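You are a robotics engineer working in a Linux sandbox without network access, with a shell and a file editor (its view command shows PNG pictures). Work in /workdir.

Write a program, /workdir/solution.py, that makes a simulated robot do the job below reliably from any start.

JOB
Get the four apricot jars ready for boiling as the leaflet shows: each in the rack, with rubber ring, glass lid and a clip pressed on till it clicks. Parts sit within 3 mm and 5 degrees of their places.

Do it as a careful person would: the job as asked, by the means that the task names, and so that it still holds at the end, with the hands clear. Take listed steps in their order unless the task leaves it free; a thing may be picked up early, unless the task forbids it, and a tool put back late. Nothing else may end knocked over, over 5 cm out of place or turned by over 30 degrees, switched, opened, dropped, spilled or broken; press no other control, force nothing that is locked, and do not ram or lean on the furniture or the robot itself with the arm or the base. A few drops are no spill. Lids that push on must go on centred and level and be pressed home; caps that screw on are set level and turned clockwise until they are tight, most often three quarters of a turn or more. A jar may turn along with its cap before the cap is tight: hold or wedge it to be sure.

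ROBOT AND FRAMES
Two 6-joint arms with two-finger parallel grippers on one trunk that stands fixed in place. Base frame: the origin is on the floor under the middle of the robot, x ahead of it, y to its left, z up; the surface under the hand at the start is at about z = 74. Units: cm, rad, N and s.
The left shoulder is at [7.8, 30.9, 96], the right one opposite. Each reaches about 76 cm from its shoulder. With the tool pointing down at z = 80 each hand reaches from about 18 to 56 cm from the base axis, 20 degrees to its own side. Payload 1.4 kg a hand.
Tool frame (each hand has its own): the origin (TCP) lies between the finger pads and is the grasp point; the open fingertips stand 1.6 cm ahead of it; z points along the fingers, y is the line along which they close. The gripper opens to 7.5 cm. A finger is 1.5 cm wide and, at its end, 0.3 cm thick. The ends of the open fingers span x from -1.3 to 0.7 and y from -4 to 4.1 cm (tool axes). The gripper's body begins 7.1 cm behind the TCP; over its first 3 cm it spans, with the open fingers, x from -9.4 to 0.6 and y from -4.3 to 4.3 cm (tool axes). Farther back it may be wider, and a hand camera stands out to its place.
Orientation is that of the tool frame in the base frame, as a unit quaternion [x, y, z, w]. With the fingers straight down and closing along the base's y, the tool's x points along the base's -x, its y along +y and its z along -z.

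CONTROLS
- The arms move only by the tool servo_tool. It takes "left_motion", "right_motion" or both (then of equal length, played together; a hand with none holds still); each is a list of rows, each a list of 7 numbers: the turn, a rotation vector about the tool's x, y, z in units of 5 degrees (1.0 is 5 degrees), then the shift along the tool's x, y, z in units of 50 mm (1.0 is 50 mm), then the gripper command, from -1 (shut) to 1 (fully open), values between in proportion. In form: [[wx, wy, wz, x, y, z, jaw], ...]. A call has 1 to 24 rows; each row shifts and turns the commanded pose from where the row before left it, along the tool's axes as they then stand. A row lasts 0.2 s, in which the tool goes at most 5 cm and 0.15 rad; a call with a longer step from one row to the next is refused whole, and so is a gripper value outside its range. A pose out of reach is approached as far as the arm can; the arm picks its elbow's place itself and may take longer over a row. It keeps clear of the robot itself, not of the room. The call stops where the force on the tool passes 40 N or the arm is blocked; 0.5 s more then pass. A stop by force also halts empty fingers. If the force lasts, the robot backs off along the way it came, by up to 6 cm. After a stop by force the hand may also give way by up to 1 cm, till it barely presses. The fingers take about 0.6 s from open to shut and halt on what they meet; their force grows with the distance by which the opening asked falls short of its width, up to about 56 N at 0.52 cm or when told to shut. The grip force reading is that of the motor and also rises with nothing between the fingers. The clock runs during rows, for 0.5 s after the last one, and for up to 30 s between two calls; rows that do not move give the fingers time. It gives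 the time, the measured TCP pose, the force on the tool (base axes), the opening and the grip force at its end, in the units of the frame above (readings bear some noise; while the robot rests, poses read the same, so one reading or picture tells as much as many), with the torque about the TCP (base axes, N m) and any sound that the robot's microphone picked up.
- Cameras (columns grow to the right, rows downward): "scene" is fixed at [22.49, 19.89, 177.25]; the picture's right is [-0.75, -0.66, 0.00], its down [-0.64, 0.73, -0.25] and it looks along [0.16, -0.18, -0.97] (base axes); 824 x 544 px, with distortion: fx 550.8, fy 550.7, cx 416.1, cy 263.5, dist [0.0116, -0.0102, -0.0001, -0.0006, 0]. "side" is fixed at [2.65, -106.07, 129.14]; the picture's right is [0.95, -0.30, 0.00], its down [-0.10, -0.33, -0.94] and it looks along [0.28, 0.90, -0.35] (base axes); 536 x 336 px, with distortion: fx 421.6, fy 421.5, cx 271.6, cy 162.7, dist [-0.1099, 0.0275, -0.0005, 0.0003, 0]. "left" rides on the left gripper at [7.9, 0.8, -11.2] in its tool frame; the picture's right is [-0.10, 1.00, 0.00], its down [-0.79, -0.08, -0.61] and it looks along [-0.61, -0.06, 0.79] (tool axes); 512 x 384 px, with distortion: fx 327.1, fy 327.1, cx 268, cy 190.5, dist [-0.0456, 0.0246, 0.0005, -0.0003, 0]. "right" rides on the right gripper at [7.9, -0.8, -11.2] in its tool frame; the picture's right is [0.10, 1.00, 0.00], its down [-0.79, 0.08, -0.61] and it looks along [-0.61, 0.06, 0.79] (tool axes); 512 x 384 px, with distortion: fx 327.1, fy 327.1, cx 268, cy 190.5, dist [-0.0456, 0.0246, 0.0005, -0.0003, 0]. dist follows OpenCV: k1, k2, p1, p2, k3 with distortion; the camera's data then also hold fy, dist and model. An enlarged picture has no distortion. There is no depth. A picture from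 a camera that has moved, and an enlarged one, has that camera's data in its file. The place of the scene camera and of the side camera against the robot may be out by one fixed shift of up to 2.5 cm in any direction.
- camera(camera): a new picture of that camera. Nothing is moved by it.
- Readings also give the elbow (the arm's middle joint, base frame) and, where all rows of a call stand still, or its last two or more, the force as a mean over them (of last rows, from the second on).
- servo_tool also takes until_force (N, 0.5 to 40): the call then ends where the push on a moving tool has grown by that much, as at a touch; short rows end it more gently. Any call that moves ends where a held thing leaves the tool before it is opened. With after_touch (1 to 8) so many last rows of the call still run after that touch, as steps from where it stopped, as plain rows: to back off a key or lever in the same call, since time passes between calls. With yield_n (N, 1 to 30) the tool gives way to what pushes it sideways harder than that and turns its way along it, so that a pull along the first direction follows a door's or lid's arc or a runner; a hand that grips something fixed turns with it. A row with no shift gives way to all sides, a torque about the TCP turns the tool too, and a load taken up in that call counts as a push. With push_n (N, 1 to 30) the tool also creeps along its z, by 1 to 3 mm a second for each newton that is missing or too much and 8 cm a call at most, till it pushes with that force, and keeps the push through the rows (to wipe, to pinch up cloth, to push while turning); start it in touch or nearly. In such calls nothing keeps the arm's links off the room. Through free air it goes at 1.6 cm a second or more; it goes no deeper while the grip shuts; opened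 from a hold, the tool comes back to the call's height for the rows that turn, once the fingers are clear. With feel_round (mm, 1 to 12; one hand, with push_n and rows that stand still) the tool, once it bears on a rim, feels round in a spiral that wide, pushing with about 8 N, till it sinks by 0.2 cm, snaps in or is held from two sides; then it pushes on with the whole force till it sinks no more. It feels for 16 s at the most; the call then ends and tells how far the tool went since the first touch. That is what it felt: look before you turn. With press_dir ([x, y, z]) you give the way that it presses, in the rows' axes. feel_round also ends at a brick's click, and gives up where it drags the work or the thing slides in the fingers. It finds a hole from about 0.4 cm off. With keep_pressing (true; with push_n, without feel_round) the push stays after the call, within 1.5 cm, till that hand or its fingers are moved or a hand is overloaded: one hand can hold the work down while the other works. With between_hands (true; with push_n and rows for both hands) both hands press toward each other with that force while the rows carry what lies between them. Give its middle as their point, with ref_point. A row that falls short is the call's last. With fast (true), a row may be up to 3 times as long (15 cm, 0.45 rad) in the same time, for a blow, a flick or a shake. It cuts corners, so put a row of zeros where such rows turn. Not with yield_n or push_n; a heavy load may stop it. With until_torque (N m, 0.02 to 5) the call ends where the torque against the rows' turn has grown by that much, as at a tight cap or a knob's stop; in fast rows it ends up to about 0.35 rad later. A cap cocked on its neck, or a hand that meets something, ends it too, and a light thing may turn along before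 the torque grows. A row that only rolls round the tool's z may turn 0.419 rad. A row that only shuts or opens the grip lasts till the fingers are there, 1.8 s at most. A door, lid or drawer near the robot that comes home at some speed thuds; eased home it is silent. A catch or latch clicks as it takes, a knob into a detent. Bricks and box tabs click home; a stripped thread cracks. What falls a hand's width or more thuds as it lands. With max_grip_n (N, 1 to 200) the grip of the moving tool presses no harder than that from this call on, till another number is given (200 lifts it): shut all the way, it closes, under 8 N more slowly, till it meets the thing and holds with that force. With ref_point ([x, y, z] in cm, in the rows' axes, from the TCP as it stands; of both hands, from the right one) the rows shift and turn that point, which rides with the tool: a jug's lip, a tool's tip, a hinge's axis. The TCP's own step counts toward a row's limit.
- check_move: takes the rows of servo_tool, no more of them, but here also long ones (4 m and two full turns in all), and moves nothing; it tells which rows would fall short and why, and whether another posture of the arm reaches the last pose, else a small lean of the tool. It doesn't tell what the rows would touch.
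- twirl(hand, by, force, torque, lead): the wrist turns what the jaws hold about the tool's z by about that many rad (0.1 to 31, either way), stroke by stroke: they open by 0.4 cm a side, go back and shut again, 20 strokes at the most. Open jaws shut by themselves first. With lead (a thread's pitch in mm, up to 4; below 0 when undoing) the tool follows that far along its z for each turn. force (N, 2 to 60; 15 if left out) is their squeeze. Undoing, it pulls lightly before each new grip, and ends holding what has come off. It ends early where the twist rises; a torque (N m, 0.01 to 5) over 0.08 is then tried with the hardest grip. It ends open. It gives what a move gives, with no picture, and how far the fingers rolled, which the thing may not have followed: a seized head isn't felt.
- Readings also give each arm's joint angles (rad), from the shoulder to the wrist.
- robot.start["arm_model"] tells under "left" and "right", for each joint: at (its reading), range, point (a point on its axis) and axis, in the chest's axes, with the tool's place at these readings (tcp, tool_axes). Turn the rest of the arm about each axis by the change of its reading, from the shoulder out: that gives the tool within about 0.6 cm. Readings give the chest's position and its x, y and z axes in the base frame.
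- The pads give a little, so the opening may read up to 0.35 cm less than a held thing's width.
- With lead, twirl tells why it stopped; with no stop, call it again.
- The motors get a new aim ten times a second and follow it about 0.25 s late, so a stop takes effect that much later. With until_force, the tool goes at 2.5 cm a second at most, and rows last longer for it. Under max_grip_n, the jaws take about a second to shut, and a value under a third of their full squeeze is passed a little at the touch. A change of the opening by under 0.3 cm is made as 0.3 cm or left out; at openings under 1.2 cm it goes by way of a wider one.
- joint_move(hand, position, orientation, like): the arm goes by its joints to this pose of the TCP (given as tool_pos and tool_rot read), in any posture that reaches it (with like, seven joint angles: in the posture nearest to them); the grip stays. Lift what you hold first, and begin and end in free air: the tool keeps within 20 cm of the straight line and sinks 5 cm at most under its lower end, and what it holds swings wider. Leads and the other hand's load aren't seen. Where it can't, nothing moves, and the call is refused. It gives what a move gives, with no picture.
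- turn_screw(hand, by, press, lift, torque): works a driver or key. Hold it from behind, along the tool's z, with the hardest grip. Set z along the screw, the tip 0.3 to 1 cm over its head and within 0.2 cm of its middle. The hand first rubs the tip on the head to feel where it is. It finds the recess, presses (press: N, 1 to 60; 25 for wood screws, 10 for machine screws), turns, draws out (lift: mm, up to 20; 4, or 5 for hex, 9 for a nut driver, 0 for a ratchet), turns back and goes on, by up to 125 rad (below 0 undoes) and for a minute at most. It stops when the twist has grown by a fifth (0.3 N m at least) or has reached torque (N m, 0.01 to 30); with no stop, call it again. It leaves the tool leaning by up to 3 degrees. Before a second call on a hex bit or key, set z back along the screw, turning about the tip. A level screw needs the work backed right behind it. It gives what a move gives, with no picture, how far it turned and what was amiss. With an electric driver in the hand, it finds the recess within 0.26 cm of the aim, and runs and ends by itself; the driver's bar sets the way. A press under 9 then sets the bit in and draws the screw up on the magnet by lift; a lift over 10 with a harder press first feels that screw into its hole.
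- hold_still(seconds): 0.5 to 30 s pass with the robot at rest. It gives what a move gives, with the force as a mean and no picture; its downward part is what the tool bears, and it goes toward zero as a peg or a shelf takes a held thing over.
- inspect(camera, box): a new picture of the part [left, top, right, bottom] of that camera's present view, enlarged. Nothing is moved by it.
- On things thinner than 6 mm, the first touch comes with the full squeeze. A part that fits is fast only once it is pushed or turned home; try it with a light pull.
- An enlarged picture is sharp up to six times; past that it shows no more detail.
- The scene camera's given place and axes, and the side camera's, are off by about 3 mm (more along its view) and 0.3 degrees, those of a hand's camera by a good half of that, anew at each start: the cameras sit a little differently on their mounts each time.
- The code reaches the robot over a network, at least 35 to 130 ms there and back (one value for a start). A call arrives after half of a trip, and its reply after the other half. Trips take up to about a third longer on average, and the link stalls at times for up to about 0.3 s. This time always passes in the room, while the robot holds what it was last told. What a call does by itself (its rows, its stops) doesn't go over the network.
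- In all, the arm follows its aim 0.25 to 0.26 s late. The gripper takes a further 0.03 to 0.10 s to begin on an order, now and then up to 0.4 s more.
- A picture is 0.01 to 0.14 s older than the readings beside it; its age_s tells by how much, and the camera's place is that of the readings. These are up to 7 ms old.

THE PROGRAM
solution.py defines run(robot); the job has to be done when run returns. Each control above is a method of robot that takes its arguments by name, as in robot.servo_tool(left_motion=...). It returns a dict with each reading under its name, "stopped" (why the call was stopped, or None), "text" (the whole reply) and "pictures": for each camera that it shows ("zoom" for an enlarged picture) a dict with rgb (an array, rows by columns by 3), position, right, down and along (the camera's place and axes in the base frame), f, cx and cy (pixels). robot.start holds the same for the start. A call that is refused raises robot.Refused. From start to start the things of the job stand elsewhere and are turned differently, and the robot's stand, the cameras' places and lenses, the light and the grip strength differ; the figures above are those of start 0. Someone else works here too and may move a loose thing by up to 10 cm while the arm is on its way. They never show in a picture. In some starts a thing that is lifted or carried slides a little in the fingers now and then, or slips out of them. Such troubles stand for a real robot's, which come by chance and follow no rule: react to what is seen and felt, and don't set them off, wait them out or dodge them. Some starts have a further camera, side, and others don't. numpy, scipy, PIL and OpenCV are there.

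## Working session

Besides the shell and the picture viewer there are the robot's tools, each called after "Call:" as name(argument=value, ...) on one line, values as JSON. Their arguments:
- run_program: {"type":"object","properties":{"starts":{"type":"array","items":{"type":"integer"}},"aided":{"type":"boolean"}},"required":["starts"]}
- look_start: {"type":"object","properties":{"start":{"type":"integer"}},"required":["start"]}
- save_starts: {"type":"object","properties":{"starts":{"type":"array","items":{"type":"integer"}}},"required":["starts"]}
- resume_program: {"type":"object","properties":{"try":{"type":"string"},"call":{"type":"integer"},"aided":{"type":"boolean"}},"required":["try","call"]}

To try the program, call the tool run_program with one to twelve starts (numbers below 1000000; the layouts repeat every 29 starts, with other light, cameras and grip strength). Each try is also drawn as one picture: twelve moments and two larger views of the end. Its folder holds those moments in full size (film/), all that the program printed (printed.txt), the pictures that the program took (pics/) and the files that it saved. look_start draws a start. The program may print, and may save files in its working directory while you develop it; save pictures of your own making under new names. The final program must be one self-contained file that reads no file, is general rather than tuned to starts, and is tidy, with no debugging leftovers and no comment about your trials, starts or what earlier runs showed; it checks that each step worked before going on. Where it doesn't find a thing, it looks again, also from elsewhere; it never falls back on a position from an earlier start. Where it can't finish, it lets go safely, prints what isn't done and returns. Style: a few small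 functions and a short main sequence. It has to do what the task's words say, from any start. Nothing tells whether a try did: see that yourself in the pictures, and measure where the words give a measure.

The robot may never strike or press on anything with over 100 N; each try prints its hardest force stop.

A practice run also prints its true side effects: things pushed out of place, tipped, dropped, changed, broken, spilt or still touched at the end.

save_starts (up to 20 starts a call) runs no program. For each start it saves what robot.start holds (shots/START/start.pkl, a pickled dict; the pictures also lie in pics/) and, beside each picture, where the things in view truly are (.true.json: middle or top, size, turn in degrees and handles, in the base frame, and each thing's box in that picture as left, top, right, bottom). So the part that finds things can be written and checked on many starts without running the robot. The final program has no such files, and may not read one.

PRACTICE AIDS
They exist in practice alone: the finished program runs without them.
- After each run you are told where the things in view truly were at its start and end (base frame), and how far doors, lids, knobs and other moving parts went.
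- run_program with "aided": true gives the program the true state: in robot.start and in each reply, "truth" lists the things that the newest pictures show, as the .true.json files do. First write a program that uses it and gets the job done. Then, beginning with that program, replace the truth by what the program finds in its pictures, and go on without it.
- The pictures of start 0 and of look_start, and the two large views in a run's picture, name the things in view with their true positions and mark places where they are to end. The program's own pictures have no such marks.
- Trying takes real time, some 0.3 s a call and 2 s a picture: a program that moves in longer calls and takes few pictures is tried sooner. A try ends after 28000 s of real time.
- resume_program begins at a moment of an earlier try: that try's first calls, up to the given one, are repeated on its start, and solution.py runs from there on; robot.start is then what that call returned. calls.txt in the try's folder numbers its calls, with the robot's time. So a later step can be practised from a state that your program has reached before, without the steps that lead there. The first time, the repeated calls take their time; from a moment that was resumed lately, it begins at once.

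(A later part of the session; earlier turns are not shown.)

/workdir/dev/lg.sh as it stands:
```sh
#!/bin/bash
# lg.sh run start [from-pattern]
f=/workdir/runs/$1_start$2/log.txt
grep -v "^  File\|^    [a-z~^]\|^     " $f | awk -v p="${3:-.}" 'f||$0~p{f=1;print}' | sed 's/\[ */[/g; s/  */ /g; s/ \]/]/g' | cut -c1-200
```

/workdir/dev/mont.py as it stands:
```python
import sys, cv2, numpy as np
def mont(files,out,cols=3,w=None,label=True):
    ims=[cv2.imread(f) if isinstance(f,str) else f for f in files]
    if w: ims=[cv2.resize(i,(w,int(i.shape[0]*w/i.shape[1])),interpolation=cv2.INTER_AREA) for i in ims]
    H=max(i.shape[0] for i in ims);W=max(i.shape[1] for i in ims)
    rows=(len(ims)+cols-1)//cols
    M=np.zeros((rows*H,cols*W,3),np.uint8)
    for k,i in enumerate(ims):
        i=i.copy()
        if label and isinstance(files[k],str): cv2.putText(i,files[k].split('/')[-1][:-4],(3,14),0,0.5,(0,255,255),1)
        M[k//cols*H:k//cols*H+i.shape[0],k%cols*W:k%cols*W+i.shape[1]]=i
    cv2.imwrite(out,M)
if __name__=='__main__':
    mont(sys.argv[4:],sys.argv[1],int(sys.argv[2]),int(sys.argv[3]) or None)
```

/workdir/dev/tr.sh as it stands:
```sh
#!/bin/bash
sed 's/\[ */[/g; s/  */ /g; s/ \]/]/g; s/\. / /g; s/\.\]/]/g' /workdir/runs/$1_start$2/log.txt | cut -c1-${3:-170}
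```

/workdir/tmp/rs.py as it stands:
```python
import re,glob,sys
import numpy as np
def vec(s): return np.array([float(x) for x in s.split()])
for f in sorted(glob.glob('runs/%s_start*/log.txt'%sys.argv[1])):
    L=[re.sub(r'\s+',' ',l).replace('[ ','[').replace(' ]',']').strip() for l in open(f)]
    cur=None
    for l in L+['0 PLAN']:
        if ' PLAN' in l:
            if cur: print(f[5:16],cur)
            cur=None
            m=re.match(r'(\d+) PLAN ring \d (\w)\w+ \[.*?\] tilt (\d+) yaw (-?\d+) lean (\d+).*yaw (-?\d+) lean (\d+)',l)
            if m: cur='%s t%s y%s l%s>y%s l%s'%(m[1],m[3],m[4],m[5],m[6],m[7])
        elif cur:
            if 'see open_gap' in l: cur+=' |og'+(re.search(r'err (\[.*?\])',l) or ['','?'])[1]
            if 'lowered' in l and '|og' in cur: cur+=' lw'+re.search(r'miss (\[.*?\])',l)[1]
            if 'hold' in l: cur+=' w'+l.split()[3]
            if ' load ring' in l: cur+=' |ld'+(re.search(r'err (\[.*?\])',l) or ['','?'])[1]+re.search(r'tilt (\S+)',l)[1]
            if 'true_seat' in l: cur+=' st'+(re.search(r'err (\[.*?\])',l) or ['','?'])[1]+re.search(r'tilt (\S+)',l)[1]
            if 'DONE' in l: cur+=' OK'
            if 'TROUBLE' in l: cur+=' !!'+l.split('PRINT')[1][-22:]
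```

```bash
cd /workdir && dev/tr.sh 043 8 | awk '$1>=274 && $1<=286 || $1>=375 && $1<=389' | sed 's/ cmd \[[^]]*\]//' | cut -c1-150;  dev/lg.sh 043 8 | grep -v " f \|bear\| cal \|id ring False s0.0" | awk '$1>=389 && $1<=565' | cut -c1-150; dev/py tmp/rs.py 043 | tail -45 | cut -c1-170; dev/py dev/mont.py tmp/m.jpg 3 520 runs/043_start8/ov/027[45]* runs/043_start8/ov/0286* runs/043_start8/ov/037[56]* runs/043_start8/ov/0388*
```

```text
 274 load ring #0 s0.61 (0.61) w0.51 d [-0.29 -0.09 0.17] r [-1 -0 1] tilt 6.7 err [0.57 0.05 0] T 6
 275 see true_seat jar s0.45 d [0.61 -0.17 0.04] r3 tilt 1.0 err [0.69 -0 0.04] T 0 
 275 seat d [0.48 -0.12 0.04]
 276 f go n2 want [12 63 -138 118 23 -15] short [3 2 1 26 5 1] p [54.56 5.65 91.23] F [0.0, -1.6, 0.1]
 277 f stroke n6 want [0 88 0 -2 -35 4] short [1 1 15 3 1 -0] p [54.66 6.27 86.87] F [-1.0, -1.3, 1.4]
 278 f trim n1 want [0 0 0 15 -1 -0] short [-0 4 -7 4 3 -0] p [54.35 6.52 86.77] F [1.8, -0.9, -0.1]
 279 f trim n1 want [0 0 0 -0 3 -0] short [-0 -11 22 -13 -0 -1] p [54.35 6.44 86.78] F [2.8, -2.1, 0.5]
 280 f stroke n3 want [0 37 0 -15 -0 -2] short [-0 28 -52 26 -4 4] p [54.16 6.4 84.93] F [-6.7, 1.9, 0.8]
 281 f trim n1 want [0 0 0 -6 -3 4] short [-1 10 -20 6 0 3] p [54.19 6.5 84.96] F [-3.5, 1.2, -0.4]
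 282 f trim n1 want [0 0 0 -6 2 3] short [-0 8 -17 4 -1 3] p [54.14 6.45 84.97] F [-2.8, 1.2, 0.2]
 282 lowered miss [0.22 -0.02 -0.1] [-1.6 0.8 -0.4] F [-2.8, 1.2, 0.2]
 284 f stroke n4 want [0 -104 0 38 -0 -0] short [-3 4 14 -14 -4 -2] p [54.03 6.33 91.16] F [-0.6, -0.6, -1.5]
 285 f travel n2 want [12 -164 307 -142 6 11] short [-1 36 -36 5 -1 1] p [52.13 7.87 91.95] F [-0.3, 0.1, -0.3]
 286 see install ring s0.14 d [1.67 -0.87 -0.39] r3 tilt 1.3 NONE
 286 TROUBLE/PRINT a ring is not where it was put
 375 load ring #0 s0.57 (0.57) w0.54 d [-0.23 -0.1 -0.04] r [-6 -2 -2] tilt 9.9 err [0.46 0.23 -0.13] T 9
 376 see true_seat jar s0.50 d [0.49 0.11 0.02] r2 tilt 1.1 err [0.55 0.25 0.02] T 0 
 376 seat d [0.33 0.09 0.02]
 377 f go n3 want [37 171 -327 268 107 69] short [-2 -6 -4 3 4 3] p [54.06 16.09 89.91] F [-0.1, 0.4, 0.5]
 378 f stroke n5 want [0 84 0 -30 -18 2] short [0 24 -9 35 6 -0] p [55.09 16.27 86.66] F [-0.8, -0.3, 0.8]
 379 f trim n1 want [0 0 0 37 4 -0] short [0 -22 28 -8 2 -1] p [54.34 16.38 86.18] F [3.6, -0.6, -1.3]
 380 f trim n1 want [0 0 0 6 1 -1] short [-0 -20 21 -17 1 4] p [53.98 16.43 85.64] F [2.8, -0.9, -1.3]
 381 f trim n1 want [0 0 0 -8 1 4] short [0 -1 0 2 -1 2] p [54.22 16.33 85.6] F [2.8, -0.9, 0.4]
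 382 f stroke n2 want [0 17 0 -25 -2 2] short [-1 49 -65 32 0 0] p [54.65 16.3 85.6] F [-2.1, -0.1, 5.0]
 383 f stroke n1 want [0 16 0 -7 2 6] short [0 15 -32 -16 -2 2] p [53.77 16.45 84.61] F [-7.4, 1.4, 2.0]
 384 f trim n1 want [0 0 0 -37 -2 -3] short [-0 8 9 -4 4 -1] p [54.84 16.31 85.35] F [0.6, 0.2, -0.2]
 385 f trim n1 want [0 0 0 7 4 4] short [-1 9 -18 16 1 -4] p [54.77 16.34 85.36] F [-1.1, 0.0, -0.6]
 385 lowered miss [-0.16 -0.04 -0.62] [-1 1.6 0.5] F [-1.1, 0.0, -0.6]
 387 f stroke n4 want [0 -107 0 38 -0 -0] short [-1 -22 18 -10 -2 0] p [54.7 16.35 90.19] F [0.8, -0.4, -1.0]
 388 see install ring s0.12 d [1.28 -0.49 -0.19] r5 tilt 5.3 NONE
 388 TROUBLE/PRINT a ring is not where it was put
 394 rack [50.82 13.2 74.9] 90.6 [-0.98 0.71 0.]
 395 id ring False s0.16 [55.09 18.27 83.15] tilt 12
 405 id ring True s0.57 [51.58 19.54 76.81] tilt 35 err [0.66 0.03 -2.29] 143
 414 SURVEY [('jar', 0, 0), ('ring', 2, 1), ('lid', 4, 0), ('clip', 4, 0)]
 414 PLAN ring 2 left [51.6 19.5 76.8] tilt 35 yaw -7 lean 10 r7.6 to [55.8 18.3 82.6] yaw -29 lean 43 t 628 cpu 110
 418 see approach ring s0.33 d [0.58 0.12 1.03] r1 tilt 34.8 err [1.24 0.15 -1.26] T 143 
 424 lowered miss [0.04 -0.01 -0.11] [-0.9 1.5 0.] F [0.3, -0.8, 0.0]
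 431 see open_gap ring s0.35 d [-0.18 0.02 0.29] r3 tilt 34.5 err [1.06 -0.13 -0.97] T 144 
 436 TROUBLE/PRINT the left hand met something on its way down
 441 rack [50.83 13.21 74.9] 90.6 [-0.98 0.71 0.]
 442 id ring False s0.17 [55.11 18.33 83.17] tilt 12
 452 id ring False s0.25 [50.51 20.89 76.66] tilt 28 err [0.09 -0.02 -0.44] 133
 453 id ring False s0.16 [46.94 7.65 76.71] tilt 8
 454 id ring False s0.11 [52.75 3.69 76.68] tilt 15
 460 SURVEY [('jar', 0, 0), ('ring', 1, 2), ('lid', 4, 0), ('clip', 4, 0)]
 460 PLAN ring 2 left [32.7 44.7 75.9] tilt 1 yaw -16 lean 20 r9.8 to [55.8 18.3 82.6] yaw -30 lean 20 t 690 cpu 120
 463 see approach ring s0.72 d [-0.2 0.39 -0.11] r3 tilt 0.3 err [-0.45 0.27 -0.13] T 0 
 469 lowered miss [0.04 -0.02 0.44] [-0.7 -0.8 -0.] F [-1.4, 0.3, 1.3]
 476 see open_gap ring s0.69 d [-0.12 -0.52 -0.01] r4 tilt 0.2 err [-0.37 0.26 -0.14] T 0 
 481 lowered miss [-0.04 -0.02 -0.22] [0.5 -0.4 0.1] F [-0.6, 0.0, -0.8]
 482 hold left 0.51 miss [-0.2 -0.13 -0.25]
 485 load ring #0 s0.58 (0.58) w0.54 d [-0.25 -0.06 0.05] r [-1. 0. 2.] tilt 6.5 err [0.37 0.04 -0.09] T 6
 486 see true_seat jar s0.48 d [0.56 0.01 0.03] r1 tilt 1.0 err [0.35 0.1 0.03] T 0 
 486 seat d [0.44 0.09 0.03]
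 496 lowered miss [-0.06 -0.01 -0.11] [-1.3 0.6 -0.2] F [2.5, -0.5, 0.2]
 499 see install ring s0.70 d [0.09 -0.04 0.53] r12 tilt 11.9 err [0.48 -0.19 0.01] T 11 
 499 ASKEW ring
 499 PLAN ring 2 left [56.3 18.3 83.1] tilt 12 yaw -17 lean 29 r10.1 to [55.8 18.3 82.6] yaw 1 lean 20 t 769 cpu 122
 502 see approach ring s0.70 d [-0.32 0.31 -0.16] r2 tilt 11.6 err [0.16 0.12 -0.15] T 11 
 508 lowered miss [0.12 0.15 -0.05] [-0.2 -0.5 0.2] F [-1.8, 0.5, -0.6]
 515 see open_gap ring s0.64 d [-0.06 0.04 -0.07] r2 tilt 11.3 err [0.1 0.16 -0.23] T 12 
 520 lowered miss [-0.25 -0.04 -0.5] [-0.8 1.1 -0.1] F [0.7, -0.1, 0.1]
 521 hold left 0.43 miss [-0.14 0.07 -0.53]
 524 load ring #0 s0.57 (0.57) w0.43 d [-0.21 0.02 0.1] r [3. 3. 1.] tilt 2.4 err [0.49 0.27 -0.04] T 2
 525 see true_seat jar s0.45 d [0.59 0.29 0.05] r4 tilt 0.9 err [0.48 0.36 0.05] T 0 
 525 seat d [0.47 0.33 0.05]
 531 lowered miss [0.11 -0. 0.06] [1.1 -3.3 0.3] F [-0.7, 0.0, -0.5]
 534 see install ring s0.65 d [0.12 -0.08 -0.08] r1 tilt 0.4 err [0.54 0.3 0.02] T 0 
 534 DONE ring true off [0. 0. 3.4] tilt 0 yaw 
 538 id ring False s0.11 [80.2 29.29 75.82] tilt 14
 541 id ring False s0.18 [73.65 30.54 75.15] tilt 8
 542 id ring False s0.14 [76.61 32.66 75.81] tilt 14
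 547 id ring False s0.11 [21.41 -10.53 75.82] tilt 12
 552 id ring False s-0.00 [14.97 -50.79 75.8] tilt 13
 553 id ring False s-0.00 [14.97 -50.78 75.8] tilt 13
 556 id ring False s0.10 [48.9 2.94 75.82] tilt 8
 557 id ring False s0.15 [52.24 5.16 76.62] tilt 16 err [2.02 -1.25 -0.58] 130
 561 id ring False s0.11 [22.25 -37.61 75.68] tilt 16
 562 id ring False s0.12 [22.08 -37.57 75.75] tilt 16
 563 TROUBLE/PRINT no ring can be taken
 565 rack [50.82 13.21 74.9] 90.6 [-0.98 0.71 0.]
043_start13 239 t0 y12 l31>y-27 l32 |og[-0.02 0.25 -0.06] lw[0.08 -0.12 -0.08] w0.51 |ld[0.08 0.06 -0.27]3.5 st[0.09 0.2 -0.23]0.6 lw[0. -0.01 0.03] OK
043_start13 279 t0 y12 l20>y-21 l20 |og[-0.01 0.33 -0.03] lw[0.23 -0.09 -0.06] w0.54 |ld[0.03 0.09 -0.43]5.5 st[-0.07 0.22 -0.25]0.7 lw[0.03 -0. -0.16]
043_start13 318 t9 y-12 l27>y-28 l20 |og[-0.06 0.09 -0.26]
043_start13 335 t0 y0 l20>y-42 l20 |og[-0.11 0.29 -0.16] lw[0.17 -0. -0.22] w0.54 |ld[0.14 0.06 -0.18]4.4 st[0.06 0.02 -0.02]1.0 lw[-0.02 0.04 0.08] OK
043_start13 374 t0 y0 l20>y-26 l20 |og[-0.27 0.3 -0.24] lw[-0.05 0.18 -0.16] w0.54 |ld[0.03 0.12 -0.32]4.7 st[0.13 0.11 -0.2]1.2 lw[-0.06 0.05 -0.31] OK
043_start15 170 t1 y9 l25>y-20 l26 |og[-0.24 0.36 -0.16] lw[0.11 -0.05 -0.1] w0.53 |ld[0.31 -0.05 -0.1]5.4 st[0.33 -0.01 -0.07]1.0 lw[0.04 0.04 -0.55] OK
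043_start15 207 t1 y9 l20>y-20 l20 |og[-0.18 0.32 -0.13] lw[0.06 -0.08 -0.11] w0.51 |ld[0.1 0.03 -0.26]6.3 st[0.1 0.07 -0.07]0.9 lw[-0. 0.05 0.03]
043_start15 246 t8 y-4 l24>y-29 l20 |og[-0.08 0.1 -0.13]
043_start15 263 t1 y9 l20>y-35 l20 |og[0.03 0.33 -0.15] lw[-0.05 -0.05 -0.2] w0.53 |ld[0.03 0.06 -0.16]5.4 st[0.03 0.09 -0.06]1.0 lw[0.04 0.01 -0.09]
043_start15 302 t9 y-12 l21>y-28 l20 |og[0.12 -0.09 0.05] !!ething on its way down
043_start15 339 t2 y-12 l16>y-39 l14
043_start15 343 t0 y9 l20>y-21 l20 |og[-0.26 0.31 -0.07] lw[0. -0.02 -0.17] w0.51 |ld[0.01 0.04 -0.21]6.1 st[0.03 0.1 -0.14]1.1 lw[0.15 -0.09 -0.03] OK
043_start19 290 t0 y12 l20>y-23 l20 |og[0.14 0.28 0.26] lw[-0.03 0.05 -0.06] w0.51 |ld[0.3 -0.01 0.11]3.9 st[0.3 -0.08 0.27]0.9 lw[-0.03 -0.16 -0.57] OK
043_start19 320 t1 y12 l20>y-9 l20 |og[-0.05 0.28 0.18] lw[-0.07 -0.04 -0.36] w0.4 |ld[0.27 0.01 0.14]3.9 st[0.38 -0.06 0.25]1.3 lw[-0.34 -0.02 0.04]
043_start19 360 t9 y-1 l24>y2 l32 |og[0.28 0.24 0.25]
043_start19 376 t0 y12 l20>y-23 l20 |og[0.02 0.2 0.14] lw[-0.02 0.04 -0.13] w0.51 |ld[0.11 -0.06 -0.13]4.1 st[0.06 -0.11 -0.02]0.9 lw[0.01 0.07 -0.21] OK
043_start19 414 t0 y12 l31>y-5 l32 |og[0.19 0.29 0.34] lw[-0.01 0.05 -0.1] w0.53 |ld[0.16 0.05 0.15]5.1 st[0.27 -0.01 0.26]1.8 lw[0.01 -0.06 -0.05]
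043_start19 449 t10 y-12 l21>y3 l20 |og[0.12 0.19 0.17]
043_start23 176 t1 y12 l20>y-31 l20 |og[-0.1 0.2 0.14] lw[-0.02 0.02 -0.29] w0.47 |ld[0.08 -0.01 -0.05]5.5 st[0.08 0.04 0.11]1.2 lw[-0.08 -0.01 -0.02] OK
043_start23 209 t0 y12 l20>y-16 l20 |og[-0.11 0.26 0.06] lw[0.2 0.14 -0.15] w0.52 |ld[-0.01 0.04 -0.01]6.3 st[0.08 0.08 -0.01]1.2 lw[-0.24 0.03 -0.22]
043_start23 245 t10 y-13 l11>y-12 l20 |og[0.01 -0. 0.02]
043_start23 263 t0 y-0 l20>y-26 l20 |og[-0.19 0.13 -0.01] lw[-0.13 -0.16 -0.3] w0.44 |ld[0.13 -0.04 -0.16]17.3 st[0.08 -0.02 -0.01]0.6 lw[-0.04 -0.01 0.03] OK
043_start23 304 t2 y90 l15>y-10 l14 |og[-0.48 0.18 0.03] lw[-0.08 -0.05 -0.16] w0.52 |ld[0.03 -0.04 -0.16]7.2 st[-0.07 0.01 0.03]0.7 lw[0.08 0.09 0.06] OK
043_start4/ 174 t0 y12 l20>y-32 l20 |og[0.02 0.22 0.13] lw[-0.04 -0. -0.22] w0.51 |ld[0.15 0.04 -0.12]5.5 st[0.09 0.1 0.01]0.8 lw[-0.1 0.05 -0.13]
043_start4/ 213 t10 y-11 l29>y-27 l20 |og[0.12 0.09 -0.04]
043_start4/ 232 t1 y12 l20>y-18 l20 |og[-0. 0.26 0.12] lw[-0.08 -0.06 -0.4] w0.38 |ld[0.09 0.13 -0.16]5.8 st[0.09 0.18 0.02]0.8 lw[0. -0.05 0.07] OK
043_start4/ 268 t1 y12 l20>y-32 l20 |og[-0.01 0.31 0.1] lw[0.09 0.07 -0.21] w0.53 |ld[0.07 0.09 -0.18]7.9 st[0.07 0.16 -0.02]0.5 lw[0.01 0.07 -0.2]
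043_start4/ 308 t11 y-11 l30>y-10 l20 |og[0.08 0.21 -0.08]
043_start4/ 322 t1 y78 l21>y-10 l20 |og[-0.11 0.38 0.21] lw[-0.17 -0.05 -0.11] w0.51 |ld[0.09 0.09 -0.17]7.0 st[0.1 0.06 -0.05]0.8 lw[0.04 0.17 -0.02]
043_start4/ 365 t12 y-12 l23>y-9 l20 |og[0.12 0.16 -0.04] lw[0.12 0.08 -0.41] w0.45 |ld[0.03 0.06 -0.16]6.9 st[0.03 0.07 -0.]0.7 lw[-0.16 -0.05 0.03] OK
043_start8/ 251 t0 y8 l26>y-38 l26 |og[-0.26 0.6 -0.16] lw[0.04 -0. -0.08] w0.51 |ld[0.57 0.05 0.]6.7 st[0.69 -0. 0.04]1.0 lw[0.22 -0.02 -0.1] !!s not where it was put
043_start8/ 313 t0 y8 l26>y-36 l26 |og[-0.28 0.47 -0.18] lw[0.02 -0.02 -0.16] w0.51 |ld[0.18 0.19 -0.58]4.8 st[0.4 0.07 -0.14]0.6 lw[0.04 0.08 -0.17] OK
043_start8/ 349 t0 y8 l20>y-22 l20 |og[-0.33 0.34 -0.19] lw[0.14 0.1 0.13] w0.54 |ld[0.46 0.23 -0.13]9.9 st[0.55 0.25 0.02]1.1 lw[-0.16 -0.04 -0.62] !!s not where it was 
043_start8/ 414 t35 y-7 l10>y-29 l43 |og[1.06 -0.13 -0.97] !!ething on its way down
043_start8/ 460 t1 y-16 l20>y-30 l20 |og[-0.37 0.26 -0.14] lw[-0.04 -0.02 -0.22] w0.51 |ld[0.37 0.04 -0.09]6.5 st[0.35 0.1 0.03]1.0 lw[-0.06 -0.01 -0.11]
043_start8/ 499 t12 y-17 l29>y1 l20 |og[0.1 0.16 -0.23] lw[-0.25 -0.04 -0.5] w0.43 |ld[0.49 0.27 -0.04]2.4 st[0.48 0.36 0.05]0.9 lw[0.11 -0. 0.06] OK !! no ring can be ta
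043_start9/ 177 t1 y12 l31>y-26 l32 |og[-0.06 0.17 -0.26] lw[-0. 0.06 -0.17] w0.52 |ld[0.06 -0.11 -0.33]4.0 st[-0.1 -0.11 -0.13]0.5 lw[0.12 0.2 0.]
043_start9/ 214 t12 y-12 l40>y-29 l32 |og[-0.05 -0.08 -0.08] !!ething on its way down
043_start9/ 255 t0 y-12 l31>y-24 l32
043_start9/ 259 t0 y12 l26>y-15 l26 |og[0.14 0.21 -0.21] lw[0.02 -0.14 -0.16] w0.56 |ld[0.12 -0.19 -0.21]6.2 st[0.12 -0.06 -0.18]0.6 lw[-0.05 -0. -0.4] OK
043_start9/ 292 t0 y12 l20>y-32 l20 |og[-0.12 0.13 -0.26] lw[-0.12 0.06 -0.21] w0.56 |ld[-0.01 0.03 -0.03]10.9 st[-0.03 -0.01 0.05]1.1 lw[0.14 -0.09 -0.27] OK
043_start9/ 328 t0 y12 l20>y-16 l20 |og[0.23 0.12 -0.15] lw[-0.12 -0.08 -0.4] w0.44 |ld[0.11 -0.1 0.07]5.7 st[0.25 0.02 0.15]1.3 lw[0.03 -0.04 0.03] OK
```

View /workdir/tmp/m.jpg

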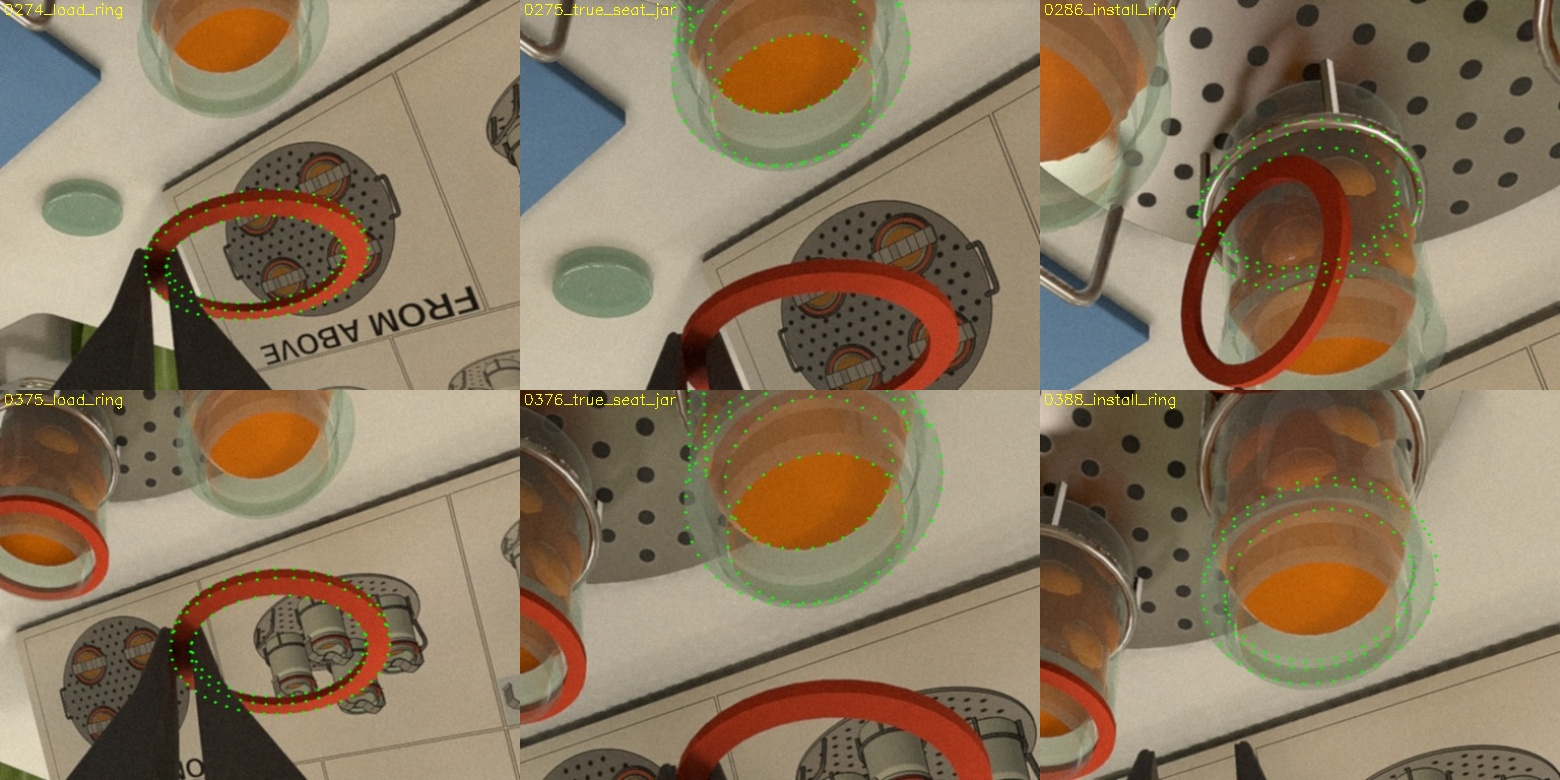

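```bash
cd /workdir && dev/tr.sh 043 8 | awk '$1>=93 && $1<=119 || $1>=251 && $1<=285 || $1>=370 && $1<=387' | grep " f " | sed 's/ p \[[^]]*\]//' | cut -c1-150
```

```text
 95 f travel n18 want [494 -388 563 4 29 128] short [-2 -1 4 10 -8 -2] cmd [3 14 23 -26 12 10] F [0.6, 0.8, 0.8]
 97 f go n2 want [15 -4 4 11 14 51] short [0 0 -7 1 -7 1] cmd [5 -29 12 22 13 12] F [3.7, -0.2, -1.0]
 98 f stroke n4 want [0 89 0 -45 -6 1] short [-1 11 8 26 -3 -2] cmd [4 25 -5 -10 -6 10] F [-0.7, 0.0, 1.5]
 99 f trim n1 want [0 0 0 42 -0 -2] short [-1 -1 1 -2 -1 5] cmd [4 1 -12 20 -5 -13] F [-0.6, -0.1, 0.1]
 100 f stroke n5 want [0 76 0 -41 1 5] short [-2 3 3 9 -6 -2] cmd [3 25 -9 -13 9 8] F [-3.1, -0.3, 1.2]
 101 f stroke n1 want [0 5 0 12 -2 -2] short [-0 -1 1 -3 0 0] cmd [5 23 -9 18 -5 -14] F [-2.5, -0.9, 0.6]
 103 f stroke n3 want [0 -98 0 52 -0 -0] short [-1 -13 -7 -11 -2 2] cmd [4 -43 -17 8 -7 -13] F [1.0, -0.5, -3.2]
 105 f travel n25 want [-326 402 -819 386 -65 -185] short [3 -7 -17 2 -4 -2] cmd [-9 17 -41 14 -9 6] F [-5.2, 2.0, -2.7]
 107 f travel n9 want [9 -216 391 -175 3 9] short [-1 -8 -49 -8 -1 0] cmd [4 17 -30 -24 10 9] F [-4.2, 0.3, -2.6]
 109 f travel n21 want [-10 218 -496 191 -9 -0] short [2 -7 -14 -1 -7 -3] cmd [-11 17 -37 10 -12 6] F [-5.2, 1.7, -2.8]
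 111 f stroke n2 want [0 38 0 -30 32 75] short [1 -15 2 -17 6 5] cmd [-11 9 -12 -33 17 13] F [-3.7, 1.9, -2.1]
 112 f trim n1 want [0 0 0 -24 2 4] short [0 6 -12 7 -5 0] cmd [-12 7 -26 -20 10 12] F [-0.3, 0.0, -1.8]
 113 f trim n1 want [0 0 0 -1 -4 -0] short [1 1 -1 5 -2 -2] cmd [-12 3 -24 -18 -7 10] F [0.3, -0.4, -2.4]
 114 f trim n1 want [0 0 0 3 -3 -2] short [3 -1 3 1 -1 3] cmd [-10 1 -21 12 -7 -11] F [-0.7, 0.7, -3.2]
 115 f trim n1 want [0 0 0 3 -7 2] short [1 4 -8 7 -4 -1] cmd [-11 5 -29 19 -10 11] F [0.2, -0.5, -2.1]
 116 f stroke n5 want [0 58 0 -35 -6 -1] short [1 41 17 -4 -4 1] cmd [-11 55 -8 -23 -14 -11] F [-7.8, 2.3, 4.3]
 117 f stroke n3 want [0 49 0 7 -8 6] short [0 46 6 0 -6 3] cmd [-12 74 -8 17 -18 14] F [-7.1, 2.4, 6.3]
 119 f stroke n5 want [0 -126 0 47 -0 -0] short [1 -16 -12 -22 6 -5] cmd [-11 -55 -21 -5 -11 8] F [-0.1, -0.5, -4.6]
 253 f travel n11 want [499 714 -1017 611 48 45] short [-0 -4 4 -3 18 -1] cmd [3 28 -21 19 -10 -11] F [-4.4, -0.1, 0.2]
 255 f stroke n5 want [0 86 0 -65 8 47] short [-1 -2 7 11 5 1] cmd [2 30 -10 -19 4 9] F [-2.7, -1.2, 1.0]
 256 f trim n1 want [0 0 0 19 7 1] short [-0 -0 0 -2 6 -0] cmd [2 4 -17 20 9 9] F [-1.8, -0.2, -0.3]
 257 f trim n1 want [0 0 0 -2 7 -0] short [-0 -1 3 -3 4 -1] cmd [3 3 -14 -25 11 8] F [-3.5, -1.4, -1.1]
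 258 f trim n1 want [0 0 0 0 4 -1] short [-0 1 -2 2 -2 1] cmd [3 4 -16 -22 8 -8] F [-2.6, -1.5, -0.9]
 259 f trim n1 want [0 0 0 2 -2 6] short [-1 -0 1 -7 11 -1] cmd [2 4 -15 14 -17 8] F [-4.2, -0.8, -0.1]
 260 f stroke n3 want [0 44 0 -41 12 -6] short [-0 -3 2 6 6 -4] cmd [2 28 -13 -18 14 -12] F [-3.0, -0.6, 0.5]
 261 f trim n1 want [0 0 0 6 7 1] short [0 1 0 -1 -1 -1] cmd [3 4 -14 15 11 8] F [-3.2, -1.3, 0.3]
 264 f stroke n3 want [0 -63 0 48 -0 -0] short [-0 -10 2 -3 -2 0] cmd [2 -31 -11 13 9 8] F [0.7, -0.3, -1.6]
 266 f go n3 want [-38 -56 32 -7 -7 -41] short [4 -8 17 -2 8 -4] cmd [-8 -36 29 -22 -12 -15] F [4.7, -0.3, 0.4]
 267 f stroke n3 want [0 42 0 -14 25 -6] short [1 1 8 3 -0 3] cmd [-9 30 -4 -19 11 -10] F [-2.8, -0.9, 1.1]
 269 f stroke n2 want [0 26 0 -1 3 -37] short [0 -3 3 -0 -2 -6] cmd [-10 26 -9 -20 9 -17] F [-2.7, -0.3, 1.5]
 270 f stroke n3 want [0 30 0 -22 -2 -5] short [1 1 1 -4 1 -0] cmd [-9 31 -9 -24 -14 -16] F [-3.1, -1.0, 0.9]
 272 f stroke n3 want [0 -84 0 61 -0 -0] short [1 0 5 -7 3 2] cmd [-9 -33 -4 7 -11 -14] F [-0.3, -0.6, -2.1]
 273 f travel n17 want [-626 68 -464 370 78 153] short [0 2 29 7 1 -0] cmd [-9 32 5 15 11 8] F [-2.7, 1.4, 0.3]
 276 f go n2 want [12 63 -138 118 23 -15] short [3 2 1 26 5 1] cmd [6 31 -24 35 15 -15] F [0.0, -1.6, 0.1]
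 277 f stroke n6 want [0 88 0 -2 -35 4] short [1 1 15 3 1 -0] cmd [3 32 9 -20 -13 8] F [-1.0, -1.3, 1.4]
 278 f trim n1 want [0 0 0 15 -1 -0] short [-0 4 -7 4 3 -0] cmd [2 7 -13 27 -10 8] F [1.8, -0.9, -0.1]
 279 f trim n1 want [0 0 0 -0 3 -0] short [-0 -11 22 -13 -0 -1] cmd [3 -7 12 13 13 7] F [2.8, -2.1, 0.5]
 280 f stroke n3 want [0 37 0 -15 -0 -2] short [-0 28 -52 26 -4 4] cmd [3 59 -48 6 9 -10] F [-6.7, 1.9, 0.8]
 281 f trim n1 want [0 0 0 -6 -3 4] short [-1 10 -20 6 0 3] cmd [2 7 -30 -1 -11 10] F [-3.5, 1.2, -0.4]
 282 f trim n1 want [0 0 0 -6 2 3] short [-0 8 -17 4 -1 3] cmd [3 5 -41 1 12 13] F [-2.8, 1.2, 0.2]
 284 f stroke n4 want [0 -104 0 38 -0 -0] short [-3 4 14 -14 -4 -2] cmd [0 -29 -11 12 8 10] F [-0.6, -0.6, -1.5]
 285 f travel n2 want [12 -164 307 -142 6 11] short [-1 36 -36 5 -1 1] cmd [2 5 -23 5 11 12] F [-0.3, 0.1, -0.3]
 370 f trim n1 want [0 0 0 -10 -7 -3] short [1 -0 -0 -7 -1 1] cmd [-11 -1 -8 -28 -16 -16] F [-1.6, 0.4, -0.7]
 371 f trim n1 want [0 0 0 -7 -3 1] short [1 -0 1 -7 -1 3] cmd [-11 -1 -7 -33 -17 -14] F [-0.1, 0.4, -0.3]
 373 f stroke n3 want [0 -115 0 82 -0 -0] short [1 4 -4 7 3 1] cmd [-10 -19 -11 18 -14 -15] F [1.8, 1.0, -1.2]
 374 f travel n13 want [-563 459 -1152 661 5 0] short [3 14 12 12 5 7] cmd [-8 37 -12 28 12 14] F [-2.8, 1.7, -0.3]
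 377 f go n3 want [37 171 -327 268 107 69] short [-2 -6 -4 3 4 3] cmd [1 17 -28 19 12 10] F [-0.1, 0.4, 0.5]
 378 f stroke n5 want [0 84 0 -30 -18 2] short [0 24 -9 35 6 -0] cmd [1 43 -19 4 -11 9] F [-0.8, -0.3, 0.8]
 379 f trim n1 want [0 0 0 37 4 -0] short [0 -22 28 -8 2 -1] cmd [1 -22 19 11 12 8] F [3.6, -0.6, -1.3]
 380 f trim n1 want [0 0 0 6 1 -1] short [-0 -20 21 -17 1 4] cmd [1 -21 25 -4 12 -12] F [2.8, -0.9, -1.3]
 381 f trim n1 want [0 0 0 -8 1 4] short [0 -1 0 2 -1 2] cmd [1 -16 19 -15 11 11] F [2.8, -0.9, 0.4]
 382 f stroke n2 want [0 17 0 -25 -2 2] short [-1 49 -65 32 0 0] cmd [1 82 -46 16 -13 11] F [-2.1, -0.1, 5.0]
 383 f stroke n1 want [0 16 0 -7 2 6] short [0 15 -32 -16 -2 2] cmd [2 48 -28 -18 9 13] F [-7.4, 1.4, 2.0]
 384 f trim n1 want [0 0 0 -37 -2 -3] short [-0 8 9 -4 4 -1] cmd [1 -8 0 -17 -9 -15] F [0.6, 0.2, -0.2]
 385 f trim n1 want [0 0 0 7 4 4] short [-1 9 -18 16 1 -4] cmd [1 -6 -21 17 11 8] F [-1.1, 0.0, -0.6]
 387 f stroke n4 want [0 -107 0 38 -0 -0] short [-1 -22 18 -10 -2 0] cmd [0 -42 3 3 8 10] F [0.8, -0.4, -1.0]
```

```bash
cd /workdir && wc -l src/*.py && cat src/p1*.py src/p2*.py
```

```text
  131 src/p1_geom.py
  109 src/p2_rack.py
  245 src/p3_arm.py
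   94 src/p4_room.py
  190 src/p5_see.py
  219 src/p6_survey.py
  254 src/p7_plan.py
  398 src/p8_skills.py
   41 src/p9_main.py
 1681 total
import collections
import contextlib
import itertools

import cv2
import numpy as np
from numpy.linalg import inv, norm
from scipy.optimize import least_squares
from scipy.spatial import cKDTree
from scipy.spatial.transform import Rotation

X, Y, Z = np.eye(3)
DEG = np.pi / 180
TABLE = 74.0
MAT = TABLE + 0.8
PLATE = TABLE + 0.9


class Trouble(Exception):
    """A step did not work out; the caller looks again and retries."""


# ---------------------------------------------------------------- geometry

def pose(R=np.eye(3), p=(0, 0, 0)):
    T = np.eye(4)
    T[:3, :3], T[:3, 3] = R, p
    return T


def shift(p):
    return pose(p=p)


def rot(vector):
    return cv2.Rodrigues(np.array(vector, float))[0]


def turn(vector):
    return pose(rot(vector))


def rotvec(T):
    return Rotation.from_matrix(T[:3, :3]).as_rotvec()


def apply(T, points):
    return np.asarray(points) @ T[:3, :3].T + T[:3, 3]


def unit(v):
    return v / (norm(v, axis=-1, keepdims=True) + 1e-12)


def wrap(angle, period=2 * np.pi):
    return (angle + period / 2) % period - period / 2


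def heading(v):
    return np.arctan2(v[1], v[0])


def between(A, B, t):
    R = A[:3, :3] @ rot(t * rotvec(A[:3, :3].T @ B[:3, :3]))
    return pose(R, (1 - t) * A[:3, 3] + t * B[:3, 3])


def step_to_zero(errors, count):
    """The small change of so many numbers that best takes out the errors."""
    now = errors(np.zeros(count))
    return np.linalg.lstsq(np.array([now - errors(nudge) for nudge in np.eye(count) * 1e-4]).T / 1e-4, now, rcond=None)[0]


def aim(yaw, lean, p=(0, 0, 0)):
    """Tool pose with the fingers down, leant forward (camera lower) towards the heading yaw."""
    return pose(rot(Z * yaw) @ rot(Y * (np.pi - lean)), p)


# ---------------------------------------------------------------- pictures

class View:
    """A picture together with the pose of its camera."""

    def __init__(self, picture, T=None, white=(0, 0, 0)):
        self.picture, self.rgb, self.white, self.cache = picture, picture["rgb"], white, {}
        self.f = picture["f"]
        self.K = np.array([[self.f, 0, picture["cx"]], [0, picture.get("fy", self.f), picture["cy"]], [0, 0, 1]])
        self.dist = np.array(picture.get("dist", np.zeros(5)), float)
        self.given = pose(np.array([picture[k] for k in ("right", "down", "along")]).T, picture["position"])
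        self.T = self.given if T is None else T

    def project(self, points):
        c = (np.asarray(points) - self.T[:3, 3]) @ self.T[:3, :3]
        depth = np.maximum(c[..., 2], 0.5)
        u, v = c[..., 0] / depth, c[..., 1] / depth
        if self.dist.any():
            k1, k2, p1, p2 = self.dist[:4]
            r2 = np.minimum(u * u + v * v, 2.0)
            k = 1 + r2 * (k1 + k2 * r2)
            u, v = u * k + 2 * p1 * u * v + p2 * (r2 + 2 * u * u), v * k + p1 * (r2 + 2 * v * v) + 2 * p2 * u * v
        return np.stack([u * self.K[0, 0] + self.K[0, 2], v * self.K[1, 1] + self.K[1, 2]], -1)

    def rays(self, pixels):
        flat = cv2.undistortPoints(np.reshape(pixels, (-1, 1, 2)).astype(float), self.K, self.dist)[:, 0]
        return np.c_[flat, np.ones(len(flat))] @ self.T[:3, :3].T

    def at_height(self, pixels, z):
        d = self.rays(pixels)
        return self.T[:3, 3] + d * ((z - self.T[2, 3]) / d[:, 2])[:, None]

    def inside(self, pixels, border=0):
        h, w = self.rgb.shape[:2]
        return ((pixels >= border) & (pixels <= np.array([w, h]) - 1 - border)).all(-1)

    def scale(self, point):
        """Pixels per cm at a point."""
        return self.f / max((point - self.T[:3, 3]) @ self.T[:3, 2], 1.0)

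    def box(self, points):
        h, w = self.rgb.shape[:2]
        pixels = self.project(points)
        low = np.clip(pixels.min(0), 0, [w - 24, h - 24])
        high = np.clip(pixels.max(0), low + 24, [w, h])
        return [int(v) for v in (*low, *high)]

    def plan(self, frame, half, density):
        """The picture redrawn on the xy plane of a frame: column along x, row along y."""
        x, y = [(np.arange(int(2 * h * density)) / density - h) for h in np.broadcast_to(half, 2)]
        grid = np.stack(np.broadcast_arrays(x[None], y[:, None], 0.0), -1)
        pixels = self.project(apply(frame, grid)).astype(np.float32)
        return cv2.remap(self.rgb, pixels[..., 0], pixels[..., 1], cv2.INTER_LINEAR)


# ---------------------------------------------------------------- the rack's holes

PITCH = np.array([1.6, 1.4])
PATTERN_RADIUS = 10.3
HOLES = np.array([(i + j % 2 / 2, j) for i in range(-8, 9) for j in range(-8, 9)]) * PITCH
HOLES = HOLES[norm(HOLES, axis=1) < PATTERN_RADIUS]
DISC = np.c_[HOLES, np.zeros(len(HOLES))]
HOLDERS = np.array([(x, y, 0.0) for x in (-5.0, 5.0) for y in (-5.0, 5.0)])


def dark_dots(view, frame, half, density=20, roundness=0.95):
    """Centres (frame's xy) of the dark spots that are as large as the rack's holes."""
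    grey = cv2.GaussianBlur(cv2.cvtColor(view.plan(frame, half, density), cv2.COLOR_RGB2GRAY), (0, 0), 0.04 * density)
    size = int(1.0 * density) | 1
    ground = cv2.morphologyEx(grey, cv2.MORPH_CLOSE, cv2.getStructuringElement(cv2.MORPH_ELLIPSE, (size, size)))
    dots = []
    for outline in cv2.findContours(np.uint8(grey < 0.7 * ground), cv2.RETR_LIST, cv2.CHAIN_APPROX_NONE)[0]:
        m = cv2.moments(outline)
        if 0.1 < m["m00"] / density ** 2 < 0.6:
            small, large = np.linalg.eigvalsh([[m["mu20"], m["mu11"]], [m["mu11"], m["mu02"]]])
            if small > 0.45 * large and m["m00"] ** 2 > roundness * 4 * np.pi * np.sqrt(small * large):
                dots.append((m["m10"] / m["m00"], m["m01"] / m["m00"]))
    return np.reshape(dots, (-1, 2)) / density - half


def nearest_knot(points):
    row = np.round(points[:, 1] / PITCH[1])
    column = np.round(points[:, 0] / PITCH[0] - row % 2 / 2) + row % 2 / 2
    return np.c_[column, row] * PITCH


def grow_lattice(dots, seed):
    """Knots of the hole pattern, counted from the seed, for the dots that belong to it."""
    flat = dots - dots[seed]
    distance = norm(flat, axis=1)
    for reach in (2.0, 3.6, 5.5, 8, 12, 25):
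        knots = nearest_knot(flat)
        good = (distance < reach) & (norm(knots - flat, axis=1) < (0.4 if reach < 3 else 0.25))
        if good.sum() < 3:
            break
        terms = np.c_[dots, np.ones(len(dots))]
        if good.sum() >= 20:
            terms = np.c_[terms, dots ** 2, dots.prod(1)]
        flat = terms @ np.linalg.lstsq(terms[good], knots[good], rcond=None)[0]
    knots = nearest_knot(flat)
    return knots, (norm(knots - flat, axis=1) < 0.12) & good


def match_holes(view, rack, trust):
    """Holes (rack frame) and their pixels. The less the trust in the view's pose, the more the pattern's rim counts."""
    dots = dark_dots(view, rack, 14.0)
    if len(dots) < 8:
        return None
    gaps = cKDTree(dots).query(dots, 5)[0][:, 1:]
    seeds = np.argsort(np.abs(gaps - 1.6).sum(1))[:4]
    knots, good, seed = max(((*grow_lattice(dots, s), s) for s in seeds), key=lambda grown: grown[1].sum())
    if good.sum() < 8:
        return None
    knots, dots = knots[good], dots[good]
    offset = np.median(dots - knots, axis=0)
    knots = knots + max(HOLES, key=lambda o: (norm(knots + o, axis=1) < PATTERN_RADIUS).sum() - trust * norm(o - offset))
    keep = norm(knots, axis=1) < PATTERN_RADIUS
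    lifted = np.zeros((keep.sum(), 1))
    return np.c_[knots[keep], lifted], view.project(apply(rack, np.c_[dots[keep], lifted]))


def camera_from_holes(view, rack, holes, pixels):
    """The camera pose that explains the pixels, and the weight (6 x 6) of a turn and shift in its own axes."""
    points = apply(rack, holes)

    def errors(x):
        return (View(view.picture, view.T @ pose(rot(x[:3]), x[3:])).project(points) - pixels).ravel()

    fit = least_squares(errors, np.zeros(6), loss="soft_l1", f_scale=0.3)
    return view.T @ pose(rot(fit.x[:3]), fit.x[3:]), fit.jac.T @ fit.jac / max(0.25, fit.fun.std()) ** 2


def rough_rack(view):
    """Middle of the densest patch of holes in a whole picture."""
    frame, half = shift((45, 10, PLATE)), np.array([36.0, 50.0])
    dots = dark_dots(view, frame, half, density=12, roundness=0.9)
    if len(dots) < 30:
        return None
    tree = cKDTree(dots)
    dots = dots[(np.abs(tree.query(dots, 4)[0][:, 1:] - 1.6) < 0.25).all(1)]
    if len(dots) < 15:
        return None
    crowd = max(cKDTree(dots).query_ball_point(dots, 11), key=len)
    return apply(frame, np.r_[(dots[crowd].min(0) + dots[crowd].max(0)) / 2, 0])


def fit_rack(view, middle):
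    """Rack pose (x from handle to handle) as seen from a camera of known attitude; its height is left free."""
    dots = dark_dots(view, shift(middle), 14.0)
    if len(dots) < 20:
        return None
    pairs = cKDTree(dots).query_pairs(1.9, output_type="ndarray")
    steps = dots[pairs[:, 0]] - dots[pairs[:, 1]]
    yaw = np.angle(np.exp(6j * heading(steps.T)).sum()) / 6
    fits = []
    for start in yaw + np.arange(3) * 60 * DEG:
        match = match_holes(view, pose(rot(Z * start), middle), trust=0.05)
        if match is not None and len(match[0]) >= 20:
            fit = least_squares(lambda x: (view.project(apply(pose(rot(Z * x[3]), x[:3]), match[0])) - match[1]).ravel(),
                                np.r_[middle, start], loss="soft_l1", f_scale=0.5)
            fits.append((fit.cost / len(match[0]), pose(rot(Z * fit.x[3]), fit.x[:3])))
    return min(fits, key=lambda f: f[0])[1] if fits else None
```

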